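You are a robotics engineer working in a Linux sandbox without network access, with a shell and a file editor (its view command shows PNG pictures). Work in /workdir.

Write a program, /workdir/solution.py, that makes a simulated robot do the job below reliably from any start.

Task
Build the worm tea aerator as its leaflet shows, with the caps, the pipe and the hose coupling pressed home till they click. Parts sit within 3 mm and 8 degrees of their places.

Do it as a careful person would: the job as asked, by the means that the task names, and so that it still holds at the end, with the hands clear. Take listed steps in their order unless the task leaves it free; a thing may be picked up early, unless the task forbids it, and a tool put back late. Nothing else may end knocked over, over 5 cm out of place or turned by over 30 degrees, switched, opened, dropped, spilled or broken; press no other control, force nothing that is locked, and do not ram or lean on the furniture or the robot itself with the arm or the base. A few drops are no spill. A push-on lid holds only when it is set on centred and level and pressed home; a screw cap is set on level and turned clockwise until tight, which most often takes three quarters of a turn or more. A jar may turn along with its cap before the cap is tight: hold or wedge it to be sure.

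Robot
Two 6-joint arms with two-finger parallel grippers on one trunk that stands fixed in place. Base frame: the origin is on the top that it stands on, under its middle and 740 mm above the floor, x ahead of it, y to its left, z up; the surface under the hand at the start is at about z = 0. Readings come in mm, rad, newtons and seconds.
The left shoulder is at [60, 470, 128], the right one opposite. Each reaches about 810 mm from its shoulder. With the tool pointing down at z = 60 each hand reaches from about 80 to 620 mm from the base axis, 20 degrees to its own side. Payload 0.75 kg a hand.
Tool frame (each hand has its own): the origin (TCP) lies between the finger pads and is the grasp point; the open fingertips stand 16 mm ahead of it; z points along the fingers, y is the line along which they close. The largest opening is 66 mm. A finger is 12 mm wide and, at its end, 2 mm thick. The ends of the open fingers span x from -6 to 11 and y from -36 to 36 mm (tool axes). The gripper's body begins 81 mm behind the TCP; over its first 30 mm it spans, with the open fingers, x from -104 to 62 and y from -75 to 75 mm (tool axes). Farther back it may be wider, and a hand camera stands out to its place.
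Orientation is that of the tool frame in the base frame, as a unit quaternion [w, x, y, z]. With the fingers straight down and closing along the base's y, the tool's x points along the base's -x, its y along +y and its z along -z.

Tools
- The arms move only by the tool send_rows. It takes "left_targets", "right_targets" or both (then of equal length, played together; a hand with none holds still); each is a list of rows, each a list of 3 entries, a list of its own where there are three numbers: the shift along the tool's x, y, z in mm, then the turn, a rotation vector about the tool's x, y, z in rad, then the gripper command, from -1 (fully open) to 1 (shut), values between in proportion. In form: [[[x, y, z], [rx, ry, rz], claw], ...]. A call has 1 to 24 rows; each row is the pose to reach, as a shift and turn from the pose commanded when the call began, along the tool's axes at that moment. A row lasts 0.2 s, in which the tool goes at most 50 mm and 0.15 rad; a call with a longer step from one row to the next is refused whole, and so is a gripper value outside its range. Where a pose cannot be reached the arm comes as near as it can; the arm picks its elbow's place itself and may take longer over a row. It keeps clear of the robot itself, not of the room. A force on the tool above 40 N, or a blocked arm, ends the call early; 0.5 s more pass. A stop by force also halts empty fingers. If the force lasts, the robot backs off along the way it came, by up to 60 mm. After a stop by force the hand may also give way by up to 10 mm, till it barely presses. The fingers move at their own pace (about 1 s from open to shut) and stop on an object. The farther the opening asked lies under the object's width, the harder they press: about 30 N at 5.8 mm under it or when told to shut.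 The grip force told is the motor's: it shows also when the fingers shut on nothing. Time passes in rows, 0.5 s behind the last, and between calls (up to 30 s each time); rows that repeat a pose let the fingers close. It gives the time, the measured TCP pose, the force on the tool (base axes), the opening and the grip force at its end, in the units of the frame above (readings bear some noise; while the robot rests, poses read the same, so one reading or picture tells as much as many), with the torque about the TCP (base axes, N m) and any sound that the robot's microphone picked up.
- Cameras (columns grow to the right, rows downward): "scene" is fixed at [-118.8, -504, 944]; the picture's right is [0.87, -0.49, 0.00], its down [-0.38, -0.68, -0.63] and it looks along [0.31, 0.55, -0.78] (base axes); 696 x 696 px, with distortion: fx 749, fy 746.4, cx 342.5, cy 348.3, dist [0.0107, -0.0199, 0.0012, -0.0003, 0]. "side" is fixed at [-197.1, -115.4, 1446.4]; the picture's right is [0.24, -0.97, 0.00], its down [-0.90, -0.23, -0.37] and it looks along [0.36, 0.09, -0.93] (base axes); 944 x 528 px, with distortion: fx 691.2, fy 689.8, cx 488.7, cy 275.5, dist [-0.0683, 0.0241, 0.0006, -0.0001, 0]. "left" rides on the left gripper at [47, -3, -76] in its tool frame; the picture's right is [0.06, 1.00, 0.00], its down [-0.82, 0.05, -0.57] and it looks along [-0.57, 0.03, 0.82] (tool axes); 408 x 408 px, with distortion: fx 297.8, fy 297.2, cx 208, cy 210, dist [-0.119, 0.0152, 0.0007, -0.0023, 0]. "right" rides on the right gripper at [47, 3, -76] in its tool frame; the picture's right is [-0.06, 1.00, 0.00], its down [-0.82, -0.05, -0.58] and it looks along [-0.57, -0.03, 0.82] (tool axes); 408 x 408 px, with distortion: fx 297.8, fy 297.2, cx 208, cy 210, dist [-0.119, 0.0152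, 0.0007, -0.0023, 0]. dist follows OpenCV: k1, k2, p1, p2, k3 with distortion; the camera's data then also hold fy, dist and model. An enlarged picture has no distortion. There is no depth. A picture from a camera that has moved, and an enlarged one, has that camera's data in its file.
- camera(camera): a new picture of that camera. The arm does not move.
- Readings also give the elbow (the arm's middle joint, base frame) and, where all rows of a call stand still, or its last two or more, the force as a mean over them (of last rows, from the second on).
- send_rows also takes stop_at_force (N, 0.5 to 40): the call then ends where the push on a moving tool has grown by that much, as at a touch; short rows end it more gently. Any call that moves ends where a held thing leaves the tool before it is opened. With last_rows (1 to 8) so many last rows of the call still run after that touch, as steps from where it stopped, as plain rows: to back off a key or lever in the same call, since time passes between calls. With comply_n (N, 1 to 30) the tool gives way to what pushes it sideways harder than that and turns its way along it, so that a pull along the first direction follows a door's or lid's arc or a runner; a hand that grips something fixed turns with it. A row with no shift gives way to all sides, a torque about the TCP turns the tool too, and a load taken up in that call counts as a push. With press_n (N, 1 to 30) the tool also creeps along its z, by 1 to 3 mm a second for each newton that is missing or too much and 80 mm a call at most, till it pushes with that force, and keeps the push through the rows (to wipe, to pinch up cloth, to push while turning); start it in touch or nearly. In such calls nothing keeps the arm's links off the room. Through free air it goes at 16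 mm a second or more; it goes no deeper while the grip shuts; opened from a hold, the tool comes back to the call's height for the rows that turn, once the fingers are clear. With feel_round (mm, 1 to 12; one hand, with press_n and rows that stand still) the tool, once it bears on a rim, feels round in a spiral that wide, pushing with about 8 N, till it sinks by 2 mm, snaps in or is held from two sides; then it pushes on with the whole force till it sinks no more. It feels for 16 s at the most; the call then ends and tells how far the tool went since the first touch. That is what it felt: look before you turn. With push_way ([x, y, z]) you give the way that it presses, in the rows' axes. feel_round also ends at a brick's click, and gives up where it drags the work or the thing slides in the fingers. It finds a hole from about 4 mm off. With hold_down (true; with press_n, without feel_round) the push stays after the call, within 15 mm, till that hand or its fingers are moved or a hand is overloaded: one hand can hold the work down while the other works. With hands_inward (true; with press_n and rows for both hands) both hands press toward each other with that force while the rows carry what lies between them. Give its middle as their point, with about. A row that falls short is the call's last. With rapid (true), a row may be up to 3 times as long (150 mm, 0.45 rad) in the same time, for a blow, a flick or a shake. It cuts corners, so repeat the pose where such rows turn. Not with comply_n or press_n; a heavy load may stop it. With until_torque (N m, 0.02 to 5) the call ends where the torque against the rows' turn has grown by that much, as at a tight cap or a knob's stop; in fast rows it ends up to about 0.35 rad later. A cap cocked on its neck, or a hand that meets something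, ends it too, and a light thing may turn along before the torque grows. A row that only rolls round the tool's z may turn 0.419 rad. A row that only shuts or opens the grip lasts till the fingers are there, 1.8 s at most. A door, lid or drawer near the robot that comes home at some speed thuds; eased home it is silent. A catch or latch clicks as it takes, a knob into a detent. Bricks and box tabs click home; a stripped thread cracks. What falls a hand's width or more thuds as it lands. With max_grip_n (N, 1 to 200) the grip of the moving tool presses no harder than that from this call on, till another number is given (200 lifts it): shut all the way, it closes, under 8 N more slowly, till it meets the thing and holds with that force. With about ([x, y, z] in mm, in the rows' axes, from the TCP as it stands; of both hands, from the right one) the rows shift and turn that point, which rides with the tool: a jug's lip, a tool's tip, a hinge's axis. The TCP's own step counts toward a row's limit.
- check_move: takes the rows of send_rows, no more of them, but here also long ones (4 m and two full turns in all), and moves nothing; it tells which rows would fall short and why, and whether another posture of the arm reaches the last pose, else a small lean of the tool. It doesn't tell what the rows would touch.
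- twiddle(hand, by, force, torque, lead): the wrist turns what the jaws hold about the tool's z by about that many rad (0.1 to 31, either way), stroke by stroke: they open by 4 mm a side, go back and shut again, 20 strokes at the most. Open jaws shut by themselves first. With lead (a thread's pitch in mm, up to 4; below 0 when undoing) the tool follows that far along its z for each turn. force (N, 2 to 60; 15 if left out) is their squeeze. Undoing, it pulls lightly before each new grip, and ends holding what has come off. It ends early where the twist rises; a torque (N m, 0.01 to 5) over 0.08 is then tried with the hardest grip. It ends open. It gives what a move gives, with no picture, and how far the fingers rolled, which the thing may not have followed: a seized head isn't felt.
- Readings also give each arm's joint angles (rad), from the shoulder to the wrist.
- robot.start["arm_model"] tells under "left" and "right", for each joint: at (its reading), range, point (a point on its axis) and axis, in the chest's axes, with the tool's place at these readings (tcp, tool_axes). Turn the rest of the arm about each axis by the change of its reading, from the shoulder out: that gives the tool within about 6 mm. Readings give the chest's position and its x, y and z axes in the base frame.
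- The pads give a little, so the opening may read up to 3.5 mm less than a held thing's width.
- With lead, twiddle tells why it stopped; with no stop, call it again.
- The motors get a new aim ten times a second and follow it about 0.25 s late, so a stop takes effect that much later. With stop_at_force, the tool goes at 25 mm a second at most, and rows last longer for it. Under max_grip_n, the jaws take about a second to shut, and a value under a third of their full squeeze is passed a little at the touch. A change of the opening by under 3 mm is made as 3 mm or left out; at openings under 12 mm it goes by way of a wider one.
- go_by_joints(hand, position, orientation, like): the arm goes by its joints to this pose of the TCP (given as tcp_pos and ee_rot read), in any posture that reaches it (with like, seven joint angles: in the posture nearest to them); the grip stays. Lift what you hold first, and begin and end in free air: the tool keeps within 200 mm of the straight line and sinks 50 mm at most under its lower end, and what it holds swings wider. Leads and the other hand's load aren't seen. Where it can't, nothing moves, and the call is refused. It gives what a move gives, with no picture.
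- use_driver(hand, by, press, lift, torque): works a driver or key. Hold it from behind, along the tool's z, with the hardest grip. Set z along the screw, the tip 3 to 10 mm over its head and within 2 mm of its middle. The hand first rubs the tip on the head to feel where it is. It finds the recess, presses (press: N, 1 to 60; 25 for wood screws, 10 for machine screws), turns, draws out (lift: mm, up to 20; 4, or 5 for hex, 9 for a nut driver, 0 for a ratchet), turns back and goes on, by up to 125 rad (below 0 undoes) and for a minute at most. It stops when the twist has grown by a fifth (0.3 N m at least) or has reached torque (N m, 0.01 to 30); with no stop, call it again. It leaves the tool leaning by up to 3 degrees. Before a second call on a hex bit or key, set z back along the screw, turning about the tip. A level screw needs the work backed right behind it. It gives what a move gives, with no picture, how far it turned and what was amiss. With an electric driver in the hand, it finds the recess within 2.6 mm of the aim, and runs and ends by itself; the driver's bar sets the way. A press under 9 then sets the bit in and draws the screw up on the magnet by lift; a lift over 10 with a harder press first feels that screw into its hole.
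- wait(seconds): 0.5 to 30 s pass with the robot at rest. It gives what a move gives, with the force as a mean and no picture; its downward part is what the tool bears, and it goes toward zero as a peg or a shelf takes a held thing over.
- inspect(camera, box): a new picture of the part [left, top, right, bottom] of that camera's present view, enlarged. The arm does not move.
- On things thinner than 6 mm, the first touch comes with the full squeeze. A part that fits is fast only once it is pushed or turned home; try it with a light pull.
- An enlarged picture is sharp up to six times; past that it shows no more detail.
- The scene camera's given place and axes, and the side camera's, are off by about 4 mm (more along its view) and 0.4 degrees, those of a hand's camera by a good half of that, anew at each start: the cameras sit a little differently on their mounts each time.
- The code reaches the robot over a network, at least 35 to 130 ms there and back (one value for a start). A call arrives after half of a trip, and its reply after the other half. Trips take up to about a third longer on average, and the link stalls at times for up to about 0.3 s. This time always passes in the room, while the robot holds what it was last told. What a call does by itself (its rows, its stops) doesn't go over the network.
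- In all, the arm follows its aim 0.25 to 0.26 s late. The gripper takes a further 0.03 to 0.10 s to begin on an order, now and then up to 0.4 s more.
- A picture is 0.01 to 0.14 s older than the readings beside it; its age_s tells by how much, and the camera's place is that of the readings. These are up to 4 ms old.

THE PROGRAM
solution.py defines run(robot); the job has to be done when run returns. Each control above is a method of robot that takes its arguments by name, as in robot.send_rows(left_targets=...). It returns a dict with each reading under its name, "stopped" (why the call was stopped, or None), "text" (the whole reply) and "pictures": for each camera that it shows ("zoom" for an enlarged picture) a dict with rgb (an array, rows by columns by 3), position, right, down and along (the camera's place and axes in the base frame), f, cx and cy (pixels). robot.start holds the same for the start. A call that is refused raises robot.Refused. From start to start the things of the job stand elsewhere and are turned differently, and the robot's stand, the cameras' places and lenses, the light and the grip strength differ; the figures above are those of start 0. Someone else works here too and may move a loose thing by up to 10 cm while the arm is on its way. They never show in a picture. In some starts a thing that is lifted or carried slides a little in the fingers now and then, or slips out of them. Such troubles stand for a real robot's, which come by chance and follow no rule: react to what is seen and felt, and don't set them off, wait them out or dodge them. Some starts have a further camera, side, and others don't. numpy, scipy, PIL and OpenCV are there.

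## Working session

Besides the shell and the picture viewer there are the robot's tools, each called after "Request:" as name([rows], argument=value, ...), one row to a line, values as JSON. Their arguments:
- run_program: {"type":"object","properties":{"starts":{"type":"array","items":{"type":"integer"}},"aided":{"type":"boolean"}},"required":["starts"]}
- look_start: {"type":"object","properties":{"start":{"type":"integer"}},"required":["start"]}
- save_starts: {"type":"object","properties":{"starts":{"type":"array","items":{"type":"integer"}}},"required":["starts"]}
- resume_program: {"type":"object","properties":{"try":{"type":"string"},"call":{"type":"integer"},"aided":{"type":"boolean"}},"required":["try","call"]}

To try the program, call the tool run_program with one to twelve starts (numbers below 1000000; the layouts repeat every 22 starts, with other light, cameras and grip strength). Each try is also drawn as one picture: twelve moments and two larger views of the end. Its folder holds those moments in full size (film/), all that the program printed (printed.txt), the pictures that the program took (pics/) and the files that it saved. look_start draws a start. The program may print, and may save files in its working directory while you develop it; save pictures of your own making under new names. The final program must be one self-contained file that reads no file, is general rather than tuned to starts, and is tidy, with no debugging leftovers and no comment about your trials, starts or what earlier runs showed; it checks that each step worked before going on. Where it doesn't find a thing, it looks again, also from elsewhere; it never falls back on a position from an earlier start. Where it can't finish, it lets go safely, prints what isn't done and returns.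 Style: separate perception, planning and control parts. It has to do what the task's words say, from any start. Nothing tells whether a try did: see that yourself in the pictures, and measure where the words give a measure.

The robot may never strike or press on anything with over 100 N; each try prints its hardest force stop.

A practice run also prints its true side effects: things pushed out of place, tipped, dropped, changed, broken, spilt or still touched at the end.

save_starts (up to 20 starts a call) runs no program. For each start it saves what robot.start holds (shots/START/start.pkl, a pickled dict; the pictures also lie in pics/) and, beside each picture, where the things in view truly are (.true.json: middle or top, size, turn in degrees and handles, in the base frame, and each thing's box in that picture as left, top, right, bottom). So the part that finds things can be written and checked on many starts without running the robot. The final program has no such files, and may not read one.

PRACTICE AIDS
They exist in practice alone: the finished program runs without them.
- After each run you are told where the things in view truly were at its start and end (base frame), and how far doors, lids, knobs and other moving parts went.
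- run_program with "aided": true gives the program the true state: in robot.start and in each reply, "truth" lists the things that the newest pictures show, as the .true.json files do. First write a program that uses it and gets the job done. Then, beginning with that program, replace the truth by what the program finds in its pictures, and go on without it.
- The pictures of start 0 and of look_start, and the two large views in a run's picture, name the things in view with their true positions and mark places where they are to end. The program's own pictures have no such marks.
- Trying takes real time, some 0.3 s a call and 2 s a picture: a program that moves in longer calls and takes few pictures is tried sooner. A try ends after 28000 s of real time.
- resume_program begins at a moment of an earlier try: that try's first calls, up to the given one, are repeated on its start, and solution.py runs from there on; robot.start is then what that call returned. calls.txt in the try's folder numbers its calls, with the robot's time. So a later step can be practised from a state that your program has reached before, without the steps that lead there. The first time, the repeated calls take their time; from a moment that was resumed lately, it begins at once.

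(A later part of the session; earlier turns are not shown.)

```bash
cd /workdir && cat src/d_parts.py src/m_hand.py
```

```text
from c_fit import *  # DEV

# ======================================================================================
# The kit: each part's frame has its origin in the middle and z up as it is built in
# ======================================================================================


def ring(inner, outer, height):
    return [(inner, 0), (outer, 0), (outer, height), (inner, height)]


class Kind:
    """A kind of part. `band` is the stretch of its side that the fingers may hold: radius, lowest, best and highest z.

    `lean` is the tool's lean against its axis at which the camera sees it go on best, and the spread of that."""

    def __init__(self, name, paint, profile, band, either_way=False, squeeze=4.5, lean=(25, 30)):
        profile = np.array(profile, float)
        self.name, self.paint, self.either_way = name, paint, either_way
        self.squeeze, (self.lean, self.lean_spread) = squeeze, np.array(lean) * DEG
        self.radius, self.half = profile[:, 0].max(), profile[:, 1].max() / 2
        self.profile = profile - [0, self.half]
        self.shape = Shape((0, 0, paint, self.profile))
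        self.width = 2.0 * band[0]
        self.grip_low, self.grip_best, self.grip_high = np.array(band[1:]) - self.half
        self.size = math.hypot(self.radius, self.half)
        self.mouth = -UP * self.half
        self.balls = np.array([(*((self.radius - 2) * level(k * math.pi / 4) + UP * z), 2.5) for k in range(8)
                               for z in np.linspace(2 - self.half, self.half - 2, int(self.half / 9) + 2)])

    def corners(self, frame, spare=0.0):
        """Points around both ends of the part."""
        return carry(frame, [(self.radius + spare) * level(k * math.pi / 3) + UP * end * (self.half + spare)
                             for k in range(6) for end in (-1, 1)])

    def depth(self, axis):
        """How far the part reaches below its middle when its z points along the axis."""
        return np.max(self.profile[:, 0] * math.hypot(axis[0], axis[1]) - self.profile[:, 1] * axis[2])


GASKET = Kind('gasket', 'black', ring(5.6, 16, 12), (16, 0, 6, 12), either_way=True, squeeze=3.8)
STONE = Kind('stone', 'blue', ring(5.55, 14.5, 45), (14.5, 0, 27, 45), either_way=True)
CAP = Kind('cap', 'orange', [(0, 10), (5.35, 10), (5.35, 0), (12, 0), (12, 14), (9, 17), (0, 17)],
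           (12, 0, 7.5, 14), squeeze=10)
PIPE = Kind('pipe', 'white', [(0, 0), (6.5, 0), (8, 2.5), (8, 162.5), (6.5, 165), (0, 165)],
            (8, 40, 122, 160), either_way=True, squeeze=10, lean=(5, 15))
COLLAR = Kind('collar', 'red', ring(8.7, 15, 22), (15, 0, 12, 22), either_way=True)
BASKET = Kind('basket', 'steel', [(8.6, 0), (27.9, 0), (27.9, 3.5), (27.1, 6), (27.1, 68), (28, 70.5), (28, 80),
                                  (24.3, 80), (24.3, 4), (11.55, 4), (11.55, 76), (8.6, 76)], (27.1, 8, 32, 66))
LID = Kind('lid', 'green', [(8.7, 0), (28.5, 0), (28.5, 5), (15, 5), (15, 20), (8.7, 20)], (15, 5, 13, 20))
COUPLING = Kind('coupling', 'brass', [(0, 14), (8.35, 14), (8.35, 0), (13, 0), (13, 20), (4.8, 23), (5.4, 30), (5.4, 38),
                                      (4.6, 43), (0, 43)], (13, 0, 10, 20), squeeze=10)

DECK_RADIUS, DECK, POST_TOP, SOCKET_TOP, PIPE_TOP = 98.0, 26.5, 93.5, 44.5, 191.5
POSTS = [70.7 * level(k * math.pi / 2) for k in range(4)]


class Seat:
    """A part's place on the base: the height of its underside there, and where it first meets its post or socket.

    Parts that click have a `thumb`: the gap of the fingertips that press on them, and the height at which they bear."""

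    def __init__(self, kind, place, bottom, entry, thumb=None):
        self.kind, self.thumb, self.travel = kind, thumb, entry - bottom
        self.clicks = thumb is not None
        self.frame = pose(None, place + UP * (bottom + kind.half))
        self.top = bottom + 2 * kind.half

    def solid(self):
        return (*self.frame[:2, 3], self.kind.paint, self.kind.profile + [0, self.frame[2, 3]])


STEPS = [[Seat(GASKET, post, DECK, POST_TOP) for post in POSTS],
         [Seat(STONE, post, DECK + 12, POST_TOP) for post in POSTS],
         [Seat(CAP, post, DECK + 57, POST_TOP, thumb=(5, 17)) for post in POSTS],
         [Seat(PIPE, 0 * UP, DECK, SOCKET_TOP, thumb=(0, 165))],
         [Seat(COLLAR, 0 * UP, SOCKET_TOP, PIPE_TOP)],
         [Seat(BASKET, 0 * UP, SOCKET_TOP + 22, PIPE_TOP)],
         [Seat(LID, 0 * UP, SOCKET_TOP + 102, PIPE_TOP)],
         [Seat(COUPLING, 0 * UP, PIPE_TOP - 14, PIPE_TOP, thumb=(17, 21))]]


def base_shape(built):
    """The socket, what shows of the posts, and the parts on their seats."""
    solids = [(0, 0, 'grey', np.array(ring(8.35, 16, SOCKET_TOP - DECK)) + [0, DECK])]
    for x, y, _ in POSTS:
        foot = max([DECK] + [seat.top for seat in built if np.allclose(seat.frame[:2, 3], (x, y))])
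        if foot < POST_TOP:
            solids.append((x, y, 'brass', [(0, foot), (5, foot), (5, POST_TOP - 2.75), (3.5, POST_TOP), (0, POST_TOP)]))
    return Shape(*solids, *[seat.solid() for seat in built])
from l_grasp import *  # DEV

# ======================================================================================
# Control: taking parts and putting them on, guided by the hand's camera
# ======================================================================================

CLICK = 'snap'
MOST_PUSH = 33.0
PROBES = (0, 0, 1.5, -1.5, 3, -3)         # mm along the line of sight, where the camera judges least well


class Held:
    """A part in the fingers; `frame` is its pose in the tool frame."""

    def __init__(self, kind, frame):
        self.kind, self.troubles = kind, 0
        self.place(frame)

    def place(self, frame):
        axis = unit(frame[:3, 2])
        self.frame = framed(frame[:3, 3], axis, np.cross(EY, axis))

    @property
    def mouth(self):
        return carry(self.frame, self.kind.mouth)

    def refit(self, view):
        """Measure how the part sits in the fingers, and hide it in the picture. Returns whether it shows."""
        axes, expected = view.tool[:3, :3], view.tool @ self.frame

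        def tried(guess, slack):
            belief = (guess, firmness([slack, 0.5, slack], [0.02, 0.04 * slack, 0.02], axes))
            return Fit([view], self.kind.shape, guess, (5 * slack, 3.5 * slack, 6, 4, 2.5, 2), belief)
        fit = tried(expected, 2.0)
        if self.kind is BASKET:
            nearer = unit(np.cross(axes[:, 1], expected[:3, 2]))
            nearer *= np.sign(nearer @ (view.eye - expected[:3, 3]))
            fits = [tried(shifted(expected, nearer * a + expected[:3, 2] * b), 1.4) for a in (-3, 0, 3) for b in (-4, 0, 4)]
            fit = max(fits, key=lambda fit: fit.score + 0.01 * nearer @ fit.frame[:3, 3])
        if fit.even_score < (0.45 if self.kind is BASKET else 0.58):
            for pitch, shift in itertools.product((-0.5, -0.25, -0.1, 0, 0.1, 0.25, 0.5), (0, -6)):
                other = tried(nudged(expected, np.r_[UP * shift, axes[:, 1] * pitch]), 4.0)
                fit = other if other.even_score > fit.even_score + 0.08 else fit
        mark(view, 'held ' + self.kind.name, fit.frame, fit.score, fit.count)  # DEV
        note('   held', fit.score, fit.count, difference(inverse(view.tool) @ fit.frame, self.frame) * [1, 1, 1, 57, 57, 57])  # DEV
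        if fit.score > 0.3:
            self.place(inverse(view.tool) @ fit.frame)
        view.covered = np.maximum(view.covered, footprint(view, self.kind.shape, view.tool @ self.frame))
        return fit.score > 0.3


class Hands:
    """The skills of both arms; one works at a time."""

    def __init__(self, arms, scene, planner):
        self.arms, self.scene, self.planner = arms, scene, planner
        self.arm, self.held = arms[0], None
        self.threaded = None            # the seat whose post or socket the held part is on

    def use(self, arm):
        """Let this arm work, with the other one out of its way."""
        if arm is not self.arm:
            self.park()
            self.arm = arm

    def park(self):
        if norm(self.arm.tool[:3, 3] - parked(self.arm)[:3, 3]) > 30:
            self.travel(parked(self.arm))

    def travel(self, tool):
        way = self.planner.way(self.arm, tool, self.held)
        self.arm.lag_trim *= 0.5
        self.arm.follow(way, pause=1)

    def look_at(self, point, distance=185.0, spare=25.0, avoid=()):
        self.travel(self.planner.viewpoint(self.arm, point, distance, spare, self.held, avoid))
        view = self.arm.look()
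        if self.held:
            self.held.refit(view)
        return view

    def examine(self, part):
        """A close look at a part and what is around it, from a second side if the first leaves doubt."""
        scene, sides = self.scene, []
        for _ in range(2):
            view = self.look_at(part.middle, 150 + 1.5 * part.kind.size, part.kind.size, sides)
            sides.append(view.tool)
            for board in scene.boards:
                if board.covers(part.middle, 40):
                    board.refit(view)
            seen = scene.observe(view)
            if part in scene.loose and part.kind not in (PIPE, BASKET) and (part not in seen or part.merit < 1.05):
                seen += scene.observe(self.arm.look(part.kind.corners(part.frame, 18)), [part.kind], thorough=True)
                note('   enlarged', part.merit, part.middle, part.axis)  # DEV
            if part in seen or part in scene.loose and scene.follow(view, part):
                return
            if part not in scene.loose:
                break
        scene.forget(part)
        raise Missing(part.kind, part.middle)

    def approach(self, planning):
        """Bring the open fingers before a part, `planning` the grasp anew while it is seen to lie otherwise.

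        Returns the plan, or None if there is none, and how far the part lies from where the plan has it."""
        arm = self.arm
        for tries_left in (2, 1, 0):
            plan = planning()
            if not plan:
                return None, None
            part = plan.part
            part.tried_grasps.append(plan.tool)
            arm.claw = claw_for(plan.opening)
            self.travel(shifted(plan.tool, plan.back * STAND_OFF))
            if not self.scene.follow(arm.look(), part):
                raise Trouble(f'the {part.kind.name} has moved')
            shift = part.middle - plan.rest[:3, 3]
            tilt = angle_between(self.scene.resting(part)[:3, 2], plan.rest[:3, 2])
            note('   near look', shift, tilt / DEG, 'lean', plan.lean / DEG)  # DEV
            if norm(shift) < 4 and tilt < 7 * DEG or not tries_left:
                return plan, shift
            part.tried_grasps.pop()

    def take(self, planning):
        """Grasp a part and lift it. Returns whether a grasp could be planned."""
        plan, shift = self.approach(planning)
        if not plan:
            return False
        arm, part = self.arm, plan.part
        tool, pad = shifted(plan.tool, shift), np.array([PAD_MIDDLE, 0, 9.0])
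        arm.settle(shifted(tool, plan.back * 14), pad, 1.5)
        arm.line(tool, pace=5.0, free=False)
        for _ in range(2):
            miss = carry(arm.tool, pad) - carry(tool, pad)
            note('   grasp miss', miss)  # DEV
            if norm(miss) > 1.5:
                arm.line(shifted(tool, -np.clip(miss, -1.5, 1.5) * 0.4), pace=5.0, free=False)
        in_hand = inverse(arm.tool) @ tool @ inverse(plan.grip)
        arm.set_gap(part.kind.width - part.kind.squeeze)
        note('   gap', arm.gap, 'squeeze', arm.squeeze)  # DEV
        if not arm.holds(part.kind.width):
            arm.set_gap(plan.opening)
            arm.line(shifted(tool, plan.back * STAND_OFF), free=False)
            raise Trouble(f'the fingers did not close on the {part.kind.name}')
        in_hand[1, 3] = 0.0
        self.held = Held(part.kind, in_hand)
        self.scene.forget(part)
        arm.line(shifted(tool, lift_of(part.kind, plan.rest)), pace=9.0, free=False)
        return True

    def sight_held(self):
        """A picture in which the held part is measured."""
        view = self.arm.look()
        if not self.arm.holds(self.held.kind.width):
            raise Slip(f'the {self.held.kind.name} has left the fingers')
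        if not self.held.refit(view):
            raise Trouble(f'the {self.held.kind.name} does not show clearly in the fingers')
        return view

    def let_go(self):
        if self.threaded:
            self.scene.set_built(self.threaded)
        width, self.held, self.threaded = self.held.kind.width, None, None
        self.arm.set_gap(width + RELEASE)

    def set_down(self):
        """Put the held part on a bare place of the bench; returns it."""
        arm, held, kind = self.arm, self.held, self.held.kind
        shelving, plan = self.planner.shelving(arm, kind, arm.tool[:3, 3]), None
        for _ in range(2):
            plan = shelving(inverse(held.frame), arm.q if plan else None) or plan
            if not plan:
                raise Trouble(f'no place to set the {kind.name} down')
            self.travel(shifted(plan.tool, UP * plan.above))
            frame = plan.tool @ held.frame
            held.refit(arm.look())
            if angle_between((plan.tool @ held.frame)[:3, 2], frame[:3, 2]) < 4 * DEG:
                break
        frame = plan.tool @ held.frame
        tool = shifted(plan.tool, UP * (kind.depth(frame[:3, 2]) - frame[2, 3]))
        arm.settle(shifted(tool, UP * 9), held.frame[:3, 3], 1.5)
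        arm.line(shifted(tool, -UP * 0.7), pace=3.5, free=False)
        part = Part(kind, arm.tool @ held.frame, sharpness=2.0)
        note('   set down', part.middle, part.axis, 'force', arm.force)  # DEV
        self.scene.loose.append(part)
        self.let_go()
        arm.line(shifted(tool, UP * plan.above), free=False)
        return part

    def lower_and_let_go(self):
        """Put the held part on whatever lies under it."""
        self.arm.feel_down()
        self.let_go()
        self.arm.rise(LIFT)

    def tool_for(self, frame):
        """The tool pose, nearest to the present one, that has the held part at this pose."""
        axes = self.arm.tool[:3, :3]
        axes = swing(axes @ self.held.frame[:3, 2], frame[:3, 2]) @ axes
        return pose(axes, frame[:3, 3] - axes @ self.held.frame[:3, 3])

    def thread(self, seat):
        """Bring the held part over its seat and start it on; returns the tool pose for home and the plan."""
        arm, held = self.arm, self.held
        plan = self.planner.seating(arm, seat, inverse(held.frame))
        if not plan:
            raise Trouble(f'no way to put the {seat.kind.name} on')
        note('   seating lean', lean_of(inverse(held.frame)) / DEG, 'drop', plan.drop, 'q', arm.kinematics.posture(plan.tool), 'cost', plan.cost)  # DEV
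        self.travel(shifted(plan.tool, UP * (seat.travel + HOVER)))

        def offset():
            """Of the part's mouth from where it first meets its post or socket."""
            return carry(arm.tool, held.mouth) - carry(entry, seat.kind.mouth)
        for attempt, probe in enumerate(PROBES):
            for look in range(4):
                base = self.scene.refit_base(self.sight_held(), doubt=2.0 if look or attempt else 6.0)
                entry = shifted(base @ seat.frame, UP * seat.travel)
                note('   over seat', offset())  # DEV
                if norm(offset()[:2]) < 2.5 + abs(probe) and offset()[2] < 15:
                    break
                arm.settle(shifted(self.tool_for(entry), UP * 8), held.mouth, 1.5, pace=7.0)
            aim = shifted(self.tool_for(entry), probe * unit((entry[:3, 3] - arm.lens().eye) * [1, 1, 0]))
            arm.settle(shifted(aim, UP * 3), held.mouth, 0.75, pace=4.0)
            note('   settled', offset())  # DEV
            arm.line(shifted(aim, -UP * 8), pace=3.0, free=False)
            note('   sunk', offset(), 'force', arm.force, 'sight', unit(carry(arm.tool, held.mouth) - arm.lens().eye))  # DEV
            if seat.clicks and -4.5 < offset()[2] < -1.5:
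                arm.push(arm.straight(shifted(aim, -UP * 7))[-1], held.mouth, [-UP * force for force in (4, 8, 11, 11)])
                note('   pushed', offset(), 'force', arm.force)  # DEV
            elif offset()[2] < -4.5 and not seat.clicks:
                self.sight_held()
                note('   seen', offset())  # DEV
            if offset()[2] < -4.5:
                self.threaded = seat
                return self.tool_for(shifted(entry, offset() * [0.5, 0.5, 0] - UP * seat.travel)), plan
            arm.line(shifted(aim, UP * 12), pace=6.0, free=False)
        raise Trouble(f'the {seat.kind.name} does not go on')

    def press(self, tool, point):
        """Push down on a point of the tool with a growing force until there is a click. Returns whether there was."""
        arm = self.arm
        q = arm.kinematics.posture(tool, margin=0.0, spare=0.5, bent=0.05)
        last = 0
        for most in (8, 14, 20, 25, 30, 34, 38, 42):
            if CLICK in arm.heard or norm(arm.force) > MOST_PUSH:
                break
            arm.push(q, point, [-UP * force for force in np.linspace(last, most, 4)[1:]])
            note('   press', most, carry(arm.tool, point) - carry(tool, point), difference(arm.tool, tool)[3:] / DEG, 'force', arm.force)  # DEV
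            last = most
        arm.push(q, point, [-UP * force for force in np.linspace(last, 0, 4)])
        return CLICK in arm.heard

    def slide_home(self, seat, home, plan):
        """Slide or press the threaded part onto its seat, let go and draw back. One that has stayed on top is kept."""
        arm, held = self.arm, self.held
        goal = carry(home, held.mouth)
        if seat.clicks:
            arm.line(home, pace=3.5, free=False)
            if not self.press(home, held.mouth):
                self.sight_held()
                note('   no click', carry(arm.tool, held.mouth) - goal)  # DEV
                if carry(arm.tool, held.mouth)[2] - goal[2] > seat.travel - 3:
                    self.threaded = None
                    arm.line(shifted(home, UP * plan.above), free=False)
                    raise Trouble(f'the {seat.kind.name} has not gone on')
        else:
            arm.line(shifted(home, UP * (plan.drop + 8)), pace=10.0, free=False)
            arm.line(shifted(home, UP * (plan.drop + 0.7)), pace=4.0, free=False)
        note('   down', plan.drop, carry(arm.tool, held.mouth) - goal, 'force', arm.force)  # DEV
        self.let_go()
        arm.line(shifted(home, UP * plan.above), free=False)

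    def press_from_above(self, seat, height):
        """Press a part that stands `height` above its seat home with the fingertips."""
        arm, (gap, bearing_height) = self.arm, seat.thumb

        def top():
            return carry(self.scene.base @ seat.frame, UP * (bearing_height - seat.kind.half + height))
        plan = self.planner.thumbing(arm, top())
        if not plan:
            raise Trouble(f'no way to press on the {seat.kind.name}')
        arm.set_gap(max(gap, 20))
        self.travel(shifted(plan.tool, UP * (HOVER + 2 * seat.kind.half - bearing_height)))
        base = self.scene.refit_base(arm.look())
        tool = pose(plan.tool[:3, :3], top() + UP * base[2, 3] - plan.tool[:3, :3] @ THUMB)
        arm.set_gap(gap)
        arm.settle(shifted(tool, UP * (5 + 2 * seat.kind.half - bearing_height)), THUMB, 0.9, pace=6.0)
        arm.line(tool, pace=3.0, free=False)
        self.press(tool, THUMB)
        arm.line(shifted(tool, UP * (HOVER + 2 * seat.kind.half - bearing_height)), free=False)
        arm.set_gap(40)

    def height_over(self, seat):
        """Look at a seat, from up to two sides: how far its part stands above it, or None if it is not on."""
        scene, sides = self.scene, []
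        rest = base_shape([other for other in scene.built if other is not seat])
        for _ in range(2):
            middle = carry(scene.base, seat.frame[:3, 3])
            view = self.look_at(middle + UP * 10, 195.0 + seat.kind.half, 35.0 + seat.kind.half, sides)
            sides.append(view.tool)
            base = scene.refit_base(view, without=seat)
            home = base @ seat.frame
            guesses = [shifted(home, UP * height) for height in np.arange(0, min(seat.travel, 25), 6)]
            fits = [Fit([view], seat.kind.shape, guess, (8, 6, 4, 2.5, 2), (guess, firmness([0.7, 0.7, 4], 0.03)),
                        [(rest, base)]) for guess in guesses]
            fit = max(fits, key=lambda fit: fit.score - 0.004 * abs(fit.frame[2, 3] - home[2, 3]))
            mark(view, seat.kind.name, fit.frame, fit.score, fit.count)  # DEV
            note('   check', fit.score, fit.outline_score, fit.count, difference(fit.frame, home) * [1, 1, 1, 57, 57, 57])  # DEV
            if fit.score > 0.45 and fit.count > 20:
                return fit.frame[2, 3] - home[2, 3]
        return None
```

```bash
cd /workdir && cat src/n_job.py src/l_grasp.py
```

```text
from m_hand import *  # DEV

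# ======================================================================================
# The job
# ======================================================================================

BASE_LOOKOUTS = ((430, -60), (400, -78), (470, -45), (320, -62))                               # reach, degrees outward
SURVEY = ((450, -70), (450, -45), (330, -72), (330, -35), (330, 0), (170, -65), (170, 0))
BASE_VIEWS = ((300, 0, 0, 0.2), (270, 0.7, 5, 0.15), (270, -0.7, 5, 0.15), (230, 0, 25, 0.15), (240, 0, -5, 0.1),
              (330, 0, 20, 0.15))                                                   # distance, swerve, lean, off axis
SEARCH_SPOTS = [np.array([x, y, 10.0]) for x in (110, 270, 420) for y in (-520, -350, -175, 0, 175, 350, 520)]
PATIENCE = 20                   # troubles at one seat; a vain search of the whole bench counts as seven
MISHAPS = (Trouble, ArithmeticError, LookupError, ValueError, cv2.error)       # a picture may also defy the reckoning


class Survey:
    """The first look at the bench from high above, which also calibrates the arms."""

    def __init__(self, arms, scene):
        self.arms, self.scene = arms, scene

    @staticmethod
    def glide(arm, tool):
        """Go to a pose above everything. Returns whether it is in reach."""
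        q = arm.kinematics.posture(tool)
        if q is not None:
            arm.follow([q], pace=45, free=False)
        return q is not None

    @staticmethod
    def look(arm):
        view = arm.look()
        if arm.mount_score < 0.88:
            measure_mount(arm, view)
        return view

    def lookout(self, arm):
        """A picture that shows the base, and the base's fit in it."""
        for reach, degrees in BASE_LOOKOUTS:
            if self.glide(arm, polar(arm, reach, degrees, 265, -5)):
                view = self.look(arm)
                fit = search_base(view, self.scene.base_shape)
                if fit:
                    return view, fit
        raise Trouble('the base is not in sight')

    def sight_base(self, arm):
        """Find the base and look at it from several sides. Returns the sightings and the first picture."""
        scene, (first, fit) = self.scene, self.lookout(arm)
        middle = fit.frame[:3, 3] + UP * 50
        corners = carry(fit.frame, [1.2 * post + UP * z for post in POSTS for z in (20, POST_TOP)])
        if scene.base is None:
            scene.base = levelled(fit.frame)
        guess = min((fit.frame @ pose(turn_z(k * math.pi / 2)) for k in range(4)),
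                    key=lambda frame: norm(difference(frame, scene.base)[3:]))
        sightings = [Sighting(first, fit_base(first, scene.base_shape, guess, reach=3) or fit, whole=True)]
        for distance, swerve, lean, off_axis in BASE_VIEWS:
            tool = viewing_pose(arm, middle, distance, bearing(arm, middle) + swerve, lean * DEG, off_axis)
            lowest = 230 if abs(tool[1, 3] - middle[1]) > 170 else 190
            if self.glide(arm, shifted(tool, UP * max(lowest - tool[2, 3], 0))):
                view = arm.look(corners)
                found = fit_base(view, scene.base_shape, guess, reach=60)
                if found:
                    sightings.append(Sighting(view, found, whole=True))
        self.glide(arm, polar(arm, *BASE_LOOKOUTS[0], 265, -5))
        return sightings, first

    def run(self):
        scene, sightings, views = self.scene, [], []
        scene.base, scene.loose = None, []
        for arm in self.arms:
            arm.pin()
            if arm.tool[2, 3] < 270:
                arm.follow([arm.kinematics.raised(arm.q, 280 - arm.tool[2, 3])], pace=45, free=False)
        for arm in self.arms:
            self.glide(arm, parked(arm))
        for arm in self.arms:
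            found, first = self.sight_base(arm)
            sightings += found
            views.append(first)
            for reach, degrees in SURVEY:
                if self.glide(arm, polar(arm, reach, degrees, 260, -15 if reach < 400 else -8)):
                    views.append(self.look(arm))
            self.glide(arm, parked(arm))
        scene.calibrate(self.arms, sightings)
        misses = [norm(sighting.frame()[:3, 3] - scene.base[:3, 3]) for sighting in sightings]
        note('misses', np.sort(misses))  # DEV
        if sum(miss < 5 for miss in misses) < max(len(misses) - 2, 7):
            raise Trouble('the views of the base do not agree')
        scene.furnish([view.arm.place_view(view) for view in views])
        for kinds in (SEARCH_ORDER[:1], SEARCH_ORDER[1:]):
            for view in views:
                scene.observe(view, kinds)
        scene.calibrate(self.arms, sightings)
        scene.furnish([view.arm.place_view(view) for view in views])
        scene.find_pipe(views, expected=True)
        note('survey', ' '.join('%s(%d,%d,%d;%d;%.1f)' % (p.kind.name, *p.middle.round(), round(angle_between(p.axis, UP) / DEG), p.sharpness) for p in scene.loose))  # DEV


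class Job:
    """Fills the seats one by one, and copes with what goes wrong."""

    def __init__(self, robot):
        self.arms = [Arm(robot, side) for side in ('left', 'right')]
        self.scene = Scene()
        self.planner = Planner(self.scene, self.arms)
        self.hands = Hands(self.arms, self.scene, self.planner)
        self.search_poses = []
        self.to_do = [seat for seats in STEPS for seat in seats]

    # ---- looking for things

    def scan(self, point):
        """A wide look at a place, from another side than before; None where there is no way to one."""
        hands = self.hands
        if not hands.held and abs(point[1]) > 90:
            hands.use(self.arms[int(point[1] < 0)])
        if not hands.held:
            hands.arm.claw = claw_for(WIDE_OPEN)
        earlier = [tool for place, tool in self.search_poses if norm(place - point) < 60][-3:]
        try:
            view = hands.look_at(point, 300.0, 60.0, earlier)
        except NoWay:
            return None
        self.search_poses.append((point, view.tool))
        return view

    def search(self, kind, near, looks=None):
        """Look around a place, then over the whole bench, until a part of this kind shows up."""
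        known = self.scene.parts(kind)
        spots = [near * [1, 1, 0] + UP * 10] * 2 + sorted(SEARCH_SPOTS, key=lambda spot: norm(spot - near))
        for view in filter(None, map(self.scan, spots[:looks])):
            self.scene.observe(view)
            if kind is PIPE:
                self.scene.find_pipe([view])
            note('   searched', [tuple(p.middle.round().astype(int).tolist()) for p in self.scene.parts(kind)])  # DEV
            if any(part not in known for part in self.scene.parts(kind)):
                return

    def search_base(self):
        shifts = np.array([(0, 0, 60), (0, 0, 60), (0, 80, 60), (0, -80, 60), (-80, 0, 60), (80, 0, 60)])
        for view in filter(None, map(self.scan, self.scene.base[:3, 3] + shifts)):
            if self.scene.find_base(view):
                return

    def candidates(self, kind):
        """As many parts of a kind as are still needed, those seen most clearly; they are searched for if none is left."""
        scene = self.scene
        if all(part.failures >= 5 for part in scene.parts(kind)):
            for part in scene.parts(kind):
                scene.forget(part)
            self.search(kind, scene.base[:3, 3])
        parts = sorted((part for part in scene.parts(kind) if part.failures < 5), key=lambda part: -part.sharpness)
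        if not parts:
            raise Unseen(f'no {kind.name} is to be seen')
        return parts[:sum(seat.kind is kind for seat in self.to_do)]

    # ---- building

    def fetch(self, seat):
        """Take a part for the seat. One that lies badly, or one that is in its way, is first set down elsewhere."""
        planner, hands = self.planner, self.hands
        for _ in range(6):
            parts = self.candidates(seat.kind)
            neighbours = [other for other in self.scene.loose if other.kind not in (seat.kind, PIPE) and other.failures < 3
                          and any(norm(other.middle - part.middle) < 60 + other.kind.size for part in parts)]
            direct = planner.direct(parts, seat)
            first = direct or planner.staging(parts) or planner.staging(neighbours)
            part = first.part if first else min(parts, key=lambda part: part.failures)
            part.failures += 1
            note('take', part.kind.name, part.middle, part.axis, *([first.arm.side, 'lean', first.lean / DEG, 'cost', first.cost] if first else ['NO PLAN']), '' if direct else 'staging')  # DEV
            hands.use(first.arm if first else self.arms[int(part.middle[1] < 0)])
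            hands.examine(part)
            if part in parts and hands.take(lambda: planner.direct([part], seat, hands.arm)):
                return
            if first and not direct and hands.take(lambda: planner.staging([part], hands.arm)):
                hands.set_down().failures = part.failures
        raise Trouble(f'no {seat.kind.name} can be taken')

    def get_clear(self, trouble):
        """After a trouble, free the hand from what it may touch. Returns the kind and place of a part that it has lost."""
        hands, arm = self.hands, self.hands.arm
        held, seat = hands.held, hands.threaded
        place = held and carry(arm.tool, held.frame[:3, 3])
        lost = held and (isinstance(trouble, Slip) or not arm.holds(held.kind.width))
        if lost or seat:
            hands.let_go()
        if lost or seat or isinstance(trouble, Bump):
            arm.rise(seat.travel + HOVER if seat else LIFT)
        return (held.kind, place) if lost and not seat else None

    def recover(self, trouble, seat):
        """Get the hand clear after a trouble, and look at what may have changed."""
        lost, held = self.get_clear(trouble), self.hands.held
        if isinstance(trouble, (Lost, Bump)):
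            self.search_base()
        if lost and lost[0] is seat.kind and norm((lost[1] - carry(self.scene.base, seat.frame[:3, 3]))[:2]) < 15:
            self.scene.set_built(seat)                  # it may have fallen into place
        elif lost:
            self.search(*lost, looks=5)
        elif isinstance(trouble, Missing):
            self.search(trouble.kind, trouble.place, looks=3)
        elif held and not isinstance(trouble, Lost):
            held.troubles += 1
            if held.troubles >= (4 if held.kind is PIPE else 2):
                self.hands.set_down()

    def fill(self, seat):
        """Fill a seat, trying again after troubles. Returns whether its part is home."""
        scene, hands = self.scene, self.hands
        trouble, presses, patience = None, 0, PATIENCE
        for arm in self.arms:
            arm.heard = ''
        while patience > 0:
            try:
                if trouble:
                    last, trouble = trouble, None
                    self.recover(last, seat)
                if hands.held and hands.held.kind is not seat.kind:
                    hands.set_down()
                if seat not in scene.built:
                    if not hands.held:
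                        self.fetch(seat)
                    hands.slide_home(seat, *hands.thread(seat))
                height = hands.height_over(seat)
                clicked = any(CLICK in arm.heard for arm in self.arms)
                note('done', seat.kind.name, clicked, height)  # DEV
                if height is None and not (clicked and seat.clicks):
                    scene.set_built(seat, False)
                    raise Missing(seat.kind, carry(scene.base, seat.frame[:3, 3]))
                if not seat.clicks or clicked or presses == 3:
                    return clicked if seat.clicks else height < 3
                hands.press_from_above(seat, height)
                presses += 1
            except MISHAPS as caught:
                note_trouble(caught)  # DEV
                trouble = caught
                patience -= 7 if isinstance(trouble, Unseen) else 1
        raise trouble

    def build(self):
        """Survey the bench, then fill the seats in the leaflet's order, as long as each part at least goes on."""
        for tries_left in (2, 1, 0):
            try:
                Survey(self.arms, self.scene).run()
                break
            except MISHAPS as trouble:
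                note_trouble(trouble)  # DEV
                self.scene.base = None
                if not tries_left:
                    raise
        shoulder = self.arms[0].kinematics.shoulder
        for seats in STEPS:
            if STEPS.index(seats) not in MINE.get('steps', range(8)): continue  # DEV
            for seat in sorted(seats, key=lambda seat: -norm(carry(self.scene.base, seat.frame[:3, 3]) - shoulder)):
                if self.fill(seat):
                    self.to_do.remove(seat)

    def withdraw(self, trouble):
        """Put down what the hand still holds, and take it away from the work."""
        hands = self.hands
        for tries_left in (3, 2, 1, 0) if self.scene.base is not None else ():
            try:
                if trouble:
                    self.get_clear(trouble)
                if hands.held and tries_left:
                    hands.set_down()
                elif hands.held:
                    hands.lower_and_let_go()
                return hands.park()
            except MISHAPS as caught:
                note_trouble(caught)  # DEV
                trouble = caught


def run(robot):
    job, trouble = Job(robot), None
    dev_start(job)  # DEV
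    try:
        job.build()
    except MISHAPS as caught:
        trouble = caught
        print(f'Stopped: {trouble}.')
    except Exception:  # DEV
        dev_end(job); raise  # DEV
    job.withdraw(trouble)
    left = ', '.join(seat.kind.name for seat in job.to_do)
    print(f'Not in place or not clicked home: {left}.' if left else 'The aerator is built.')
    dev_end(job)  # DEV
from k_scene import *  # DEV

# ======================================================================================
# Planning: how to hold a part, take it and put it on
# ======================================================================================

PAD_MIDDLE = 2.0
FINGERTIPS = np.array([[6.5, 0, 15.7], [-2.0, 0, 15.7]])
THUMB = FINGERTIPS.mean(0)
LEANS = np.array([0, 10, 20, 30, 38, 45, 52, 59, -12, -24, -36]) * DEG
TURNING_LEANS = np.array([0, 20, 38, 45, 52, 70, 90, 110, 136, 141, -24, -38, -45, -70, -90, -110, -128, -134]) * DEG
RAISING_LEANS = np.array([38, 45, 52]) * DEG
HEADINGS = np.arange(-180, 180, 15) * DEG
STAND_OFF, LIFT, HOVER, RELEASE = 42.0, 38.0, 22.0, 9.0
# Ways to vary a grip: its extra cost, how deep and how high it takes the part, and the room that the open fingers leave.
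GRIP_VARIANTS = ((0, 3, 0, 13), (0.1, 9, 0, 13), (0.5, 9, 1.5, 13), (0.9, 9, 0, 8), (1.3, 9, 3, 13), (1.5, 9, 1.5, 8))


def grip(kind, lean, depth, rise=0.0):
    """Tool pose in the part's frame: leaning against its axis, with the axis `depth` ahead of the TCP."""
< truncated lines 310-329 >
...alls[:, 3] += np.clip(-balls[:, 2] / 25, 0, 3)
    return balls


def strain(arm, q):
    """How awkward a posture is: twisted, near a joint's end, near full stretch or near a singular place."""
    wrist = arm.kinematics.chain(q)[1][3] - arm.kinematics.shoulder
    return (0.35 * q[3] ** 2 + 0.08 * q[5] ** 2 + 2 * ramp(arm.kinematics.spare(q), 0.25, 0.06) + 1.5 * ramp(q[4], 0.6, 0.25)
            + 1.5 * ramp(norm(wrist), 570, 598) + 2 * ramp(norm(wrist[:2]), 130, 50))


def cheapest(options, rest, limit=math.inf):
    """The best of (cost, option), under a limit, once `rest` has added its share; it returns (extra cost, plan) or None."""
    best = None
    for cost, option in sorted(options, key=lambda item: item[0]):
        if cost >= limit - 0.02:
            break
        found = rest(option)
        if found and cost + found[0] < limit:
            best = found[1]
            limit = best.cost = cost + found[0]
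    return best


def remembered(function):
    """A function of a pose that works out each answer only once."""
    answers = {}

    def recall(frame):
        key = (frame * [50, 50, 50, 2]).round().astype(int).tobytes()
        if key not in answers:
            answers[key] = function(frame)
        return answers[key]
    return recall


class Plan:
    """A tool pose to reach, with what goes with it."""

    def __init__(self, arm, tool, **details):
        self.arm, self.tool, self.cost = arm, tool, 0.0
        self.__dict__.update(details)


class Planner:
    """Chooses grasps and ways of putting down that the arm can reach without touching anything else."""

    def __init__(self, scene, arms):
        self.scene, self.arms = scene, arms
        self.parked_arms = {}
        for arm in arms:
            links = LINK_SHARES @ arm.kinematics.chain(arm.kinematics.posture(parked(arm)))[1][1:4]
            self.parked_arms[arm] = [Block(pose(None, middle), (radius, radius)) for middle, radius in zip(links, LINK_RADII)]
            self.parked_arms[arm].append(Block(parked(arm) @ pose(None, (-20, 0, -92)), (88, 78, 108)))

    def things(self, arm, without=None):
        """Obstacles for an arm: those of the scene, and the other arm, which is parked while this one works."""
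        return self.scene.things(without) + self.parked_arms[self.arms[arm is self.arms[0]]]

    def way(self, arm, tool, held=None):
        """Postures that lead to a tool pose, with a part in the hand or none."""
        goal = None if tool is None else arm.kinematics.posture(tool, margin=0.03, spare=3.0, bent=0.15)
        for margin in () if goal is None else (14.0, 7.0, 3.0):
            found = route(arm, goal, self.load(arm, held), self.scene.floors() + self.things(arm), margin)
            if found:
                return found
        raise NoWay('no clear way')

    def viewpoint(self, arm, point, distance=185.0, spare=25.0, held=None, avoid=()):
        """A clear tool pose with a slanting view of the point, from another side than the poses to `avoid`."""
        blocks, options = self.things(arm), []
        balls = self.load(arm, held)
        for extra, swerve, lean in itertools.product((0, 45, 100), np.arange(-180, 180, 30) * DEG, (-10, 5, 20, 35)):
            tool = viewing_pose(arm, point, distance + extra, bearing(arm, point) + swerve, lean * DEG, 0.4 if held else 0.18)
            q = arm.kinematics.posture(tool)
            if q is not None:
                again = sum(3 * ramp(norm(difference(tool, other)[3:]), 1.0, 0.3) for other in avoid)
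                options.append((strain(arm, q) + extra / 70 + ((lean - 8) / 25) ** 2 + again, (tool, q)))

        def rest_of(option):
            tool, q = option
            if room_along(arm, [q], balls, blocks + self.scene.floors())[0] < 16:
                return None
            eye = carry(tool, arm.mount[:3, 3])
            sight = point + unit(eye - point) * np.arange(spare + 12, norm(eye - point), 8)[:, None]
            return 2 * ramp(clearance(sight[None], np.zeros(len(sight)), blocks)[0], 12, 0), Plan(arm, tool)
        plan = cheapest(options, rest_of)
        return plan and plan.tool

    @staticmethod
    def load(arm, held):
        """The balls that ride on the tool."""
        if not held:
            return hand_balls(arm.gap)
        return np.r_[hand_balls(arm.gap), np.c_[carry(held.frame, held.kind.balls[:, :3]), held.kind.balls[:, 3]]]

    @staticmethod
    def postures(arm, tools):
        """Postures for tool poses, as far as each is in reach and near the one before."""
        found = []
        for tool in tools:
            q = arm.kinematics.posture(tool)
            if q is None or found and np.abs(q - found[-1]).max() > 0.8:
                break
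            found.append(q)
        return found

    def taking(self, arm, part, use, leans, near=None, without=None, limit=math.inf):
        """The best grasp of a part. `use(grip)` plans what is done with it next; `near` is a posture to stay close to."""
        kind, rest, use = part.kind, self.scene.resting(part), remembered(use)
        floors, own = self.scene.floors(), Part(kind, rest).blocks()
        things = [block for block in self.things(arm, without or part) if block not in ROBOT_BODY]
        toward = -UP if abs(rest[2, 2]) < 0.999 else level(bearing(arm, part.middle))
        frames = [framed(rest[:3, 3], side * rest[:3, 2], toward) @ pose(turn_z(heading))
                  for side in ((1, -1) if kind.either_way else (1,)) for heading in HEADINGS]
        options = []
        for lean in leans:
            hold = grip(kind, lean, 9)
            for frame in frames:
                tool = frame @ hold
                q = arm.kinematics.posture(tool) if tool[2, 2] < -0.5 and abs(tool[2, 1]) < 0.5 else None
                if q is not None and use(hold):
                    cost = strain(arm, q) + 4 * tool[2, 1] ** 2 + (0 if near is None else min(sweep(arm, q, near) / 200, 0.7))
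                    cost += sum(1.5 * ramp(norm(difference(tool, other)[3:]), 0.7, 0.2) for other in part.tried_grasps)
                    options.append((cost + use(hold).cost, (frame, lean)))

        def rest_of(option):
            frame, lean = option
            for extra, depth, rise, spare in GRIP_VARIANTS:
                hold = grip(kind, lean, depth, rise)
                if depth < 6 and (kind.grip_high - kind.grip_low < 30 or not use(hold)):
                    continue
                tool, opening = frame @ hold, min(kind.width + spare, WIDE_OPEN)
                back = unit(0.25 * UP - tool[:3, 2])
                way = self.postures(arm, [shifted(tool, back * d) for d in np.linspace(0, STAND_OFF, 5)])
                lifted = self.postures(arm, [tool, shifted(tool, lift_of(kind, frame))])
                if len(way) < 5 or len(lifted) < 2:
                    return None
                hand = padded_hand(opening)
                if room_along(arm, way[:1], hand, floors)[0] < 0.7:
                    continue
                room = room_along(arm, way + lifted[1:], hand, things).min()
                if room < -12:
                    return None
                if room < 1.5 or room_along(arm, way, hand, own).min() < 0.5:
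                    continue
                from_body = room_along(arm, way + lifted[1:], hand, ROBOT_BODY).min()
                if from_body < -9 or from_body < 12 and not arm.clears_body([lifted[1], way[-1], way[0]], opening):
                    return None
                plan = Plan(arm, tool, part=part, grip=hold, rest=rest, opening=opening, back=back, lean=lean)
                return extra + 1.5 * ramp(room, 8, 1.5) + 3 * ramp(from_body, 12, -9), plan
            return None
        return cheapest(options, rest_of, limit)

    def putting(self, arm, kind, hold, target, travel=0.0, presses=False, without=None, near=None, rating=None):
        """The best way to bring a part, held with the tool at `hold` in its frame, down onto a target pose.

        The part may be turned about the vertical, at the cost of `rating(pose)`. It slides `travel` mm from the first
        touch; where the hand cannot follow so far, it is let go `drop` mm early."""
        floors, things = self.scene.floors(), self.things(arm, without)
        above = max(travel + HOVER, (kind.depth(-target[:3, 2]) - (target[:3, :3] @ hold[:3, 3])[2]) + 28)
        heights = np.linspace(above, 0, int(above / 7) + 2)
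        most = 0.0 if presses else max(travel - 22, 0.0)
        hand = padded_hand(min(kind.width + RELEASE, WIDE_OPEN))
        options = []
        for heading in HEADINGS + bearing(arm, target[:3, 3]):
            frame = pose(turn_z(heading) @ target[:3, :3], target[:3, 3])
            tool = frame @ hold
            q = arm.kinematics.posture(shifted(tool, UP * above)) if tool[2, 2] < -0.48 else None
            if q is not None:
                give = np.abs(arm.yielding(q, carry(inverse(hold), kind.mouth), -UP * (30 if presses else 10)))
                cost = strain(arm, q) + 12 * (give[3] + give[5]) + (0 if near is None else min(sweep(arm, q, near) / 100, 1.5))
                options.append((cost, tool))

        def rest_of(tool):
            way = self.postures(arm, [shifted(tool, UP * h) for h in heights])
            room = room_along(arm, way, hand, things)
            free = (room > 1.0) & (room_along(arm, way, hand, floors) > 0.7)
            count = int(np.argmin(np.r_[free, False]))
            if not count or heights[count - 1] > most:
                return None
            while count > 1 and room[count - 1] < 3 and heights[count - 2] <= most and heights[count - 1] > 0:
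                count -= 1
            drop = heights[count - 1]
            extra = drop / 25 + ramp(room[:count].min(), 4, 1) + (rating(tool @ inverse(hold)) if rating else 0)
            return extra < math.inf and (extra, Plan(arm, tool, drop=drop, above=above))
        return cheapest(options, rest_of)

    def seating(self, arm, seat, hold, without=None, near=None):
        """The best way onto a seat; grips that hide the part's mouth or tip it out of the picture cost more."""
        awkward = 0.7 * ((lean_of(hold) - seat.kind.lean) / seat.kind.lean_spread) ** 2
        plan = awkward < 4 and self.putting(arm, seat.kind, hold, pose(None, carry(self.scene.base, seat.frame[:3, 3])),
                                            seat.travel, seat.clicks, without, near)
        if plan:
            plan.cost += awkward
        return plan

    def free_spots(self, arm, kind, near, without=None):
        """Bare places of the bench with room around and above them and within easy reach, the handiest first."""
        points = Grid(20.0, (80, 480), (-540, 541)).points(0).reshape(-1, 3)
        blocks = self.things(arm, without) + self.scene.floors()[1:]
        room = clearance(points[:, None] + UP * 6, np.zeros(1), blocks, enough=kind.radius + 70) - kind.radius
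        headroom = clearance(points[:, None] + UP * 110, np.zeros(1), self.things(arm, without), enough=150.0)
        reach = norm((points - arm.kinematics.shoulder)[:, :2], axis=1)
        cost = (3 * ramp(room, 65, 12) ** 2 + 2 * ramp(headroom, 150, 60) + ((reach - 370) / 150) ** 2
                + norm((points - near)[:, :2], axis=1) / 400)
        cost[(room < 12) | ~self.scene.on_bench(points)] = math.inf
        found = []
        while cost.min() < math.inf and len(found) < 3:
            found.append(points[np.argmin(cost)])
            cost[norm(points - found[-1], axis=1) < 70] = math.inf
        return found

    def shelving(self, arm, kind, near, without=None):
        """A function that plans how to set a held part down near a point: upright, or else lying and easy to take."""
        spots = self.free_spots(arm, kind, near, without)
        seat = min((seat for seats in STEPS for seat in seats if seat.kind is kind), key=lambda seat: seat in self.scene.built)
        seating = remembered(lambda hold: self.seating(arm, seat, hold, without))

        @remembered
        def handiness(frame):
            plan = self.taking(arm, Part(kind, frame), seating, RAISING_LEANS, without=without)
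            return 0.5 + plan.cost if plan else math.inf

        def plan_for(hold, posture=None):
            lean, plans = lean_of(hold), []
            for spot in spots:
                if abs(lean) < 62 * DEG:
                    plans.append(self.putting(arm, kind, hold, pose(None, spot + UP * kind.half), without=without, near=posture))
                if 28 * DEG < abs(lean) < 152 * DEG and kind is not PIPE and not any(plans):
                    lying = framed(spot + UP * kind.radius, EX, -UP * np.sign(lean))
                    plans.append(self.putting(arm, kind, hold, lying, without=without, near=posture, rating=handiness))
            return min(filter(None, plans), key=lambda plan: plan.cost + 0.15 * plans.index(plan), default=None)
        return plan_for

    def best_taking(self, parts, use, leans, chosen):
        """The best grasp of any of the parts, by the arm `chosen` or by either.

        Parts on the deck go first, and those that have given trouble last."""
        best, limit = None, math.inf
        pairs = [(norm((part.middle - arm.kinematics.shoulder)[:2]), arm, part) for part in parts for arm in self.arms]
        for reach, arm, part in sorted(pairs, key=lambda pair: abs(pair[0] - 350)):
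            if chosen in (None, arm) and reach < 760:
                handicap = part.failures - 5 * (self.scene.ground(part.middle) == DECK)
                plan = self.taking(arm, part, use(arm, part), leans, chosen and chosen.q, limit=limit - handicap)
                if plan:
                    best, limit = plan, plan.cost + handicap
        return best

    def direct(self, parts, seat, chosen=None):
        """The best grasp from which one of the parts can go straight onto the seat."""
        return self.best_taking(parts, lambda arm, part: lambda hold: self.seating(arm, seat, hold, part), LEANS, chosen)

    def staging(self, parts, chosen=None):
        """The best grasp with which one of the parts can be set down elsewhere, more handily."""
        return self.best_taking(parts, lambda arm, part: self.shelving(arm, part.kind, part.middle, part), TURNING_LEANS, chosen)

    def thumbing(self, arm, point):
        """A tool pose with the fingertips bearing on the point from above."""
        options = []
        for lean, heading in itertools.product((0, 12, 24), HEADINGS):
            axes = tool_axes(heading, lean * DEG)
            tool = pose(axes, point - axes @ THUMB)
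            q = arm.kinematics.posture(shifted(tool, UP * HOVER))
            if q is not None and arm.kinematics.posture(tool) is not None:
                options.append((strain(arm, q) + lean / 40, (tool, q)))
        things = self.things(arm)
        return cheapest(options, lambda option: room_along(arm, [option[1]], hand_balls(0), things)[0] > 8
                        and (0, Plan(arm, option[0])))
```

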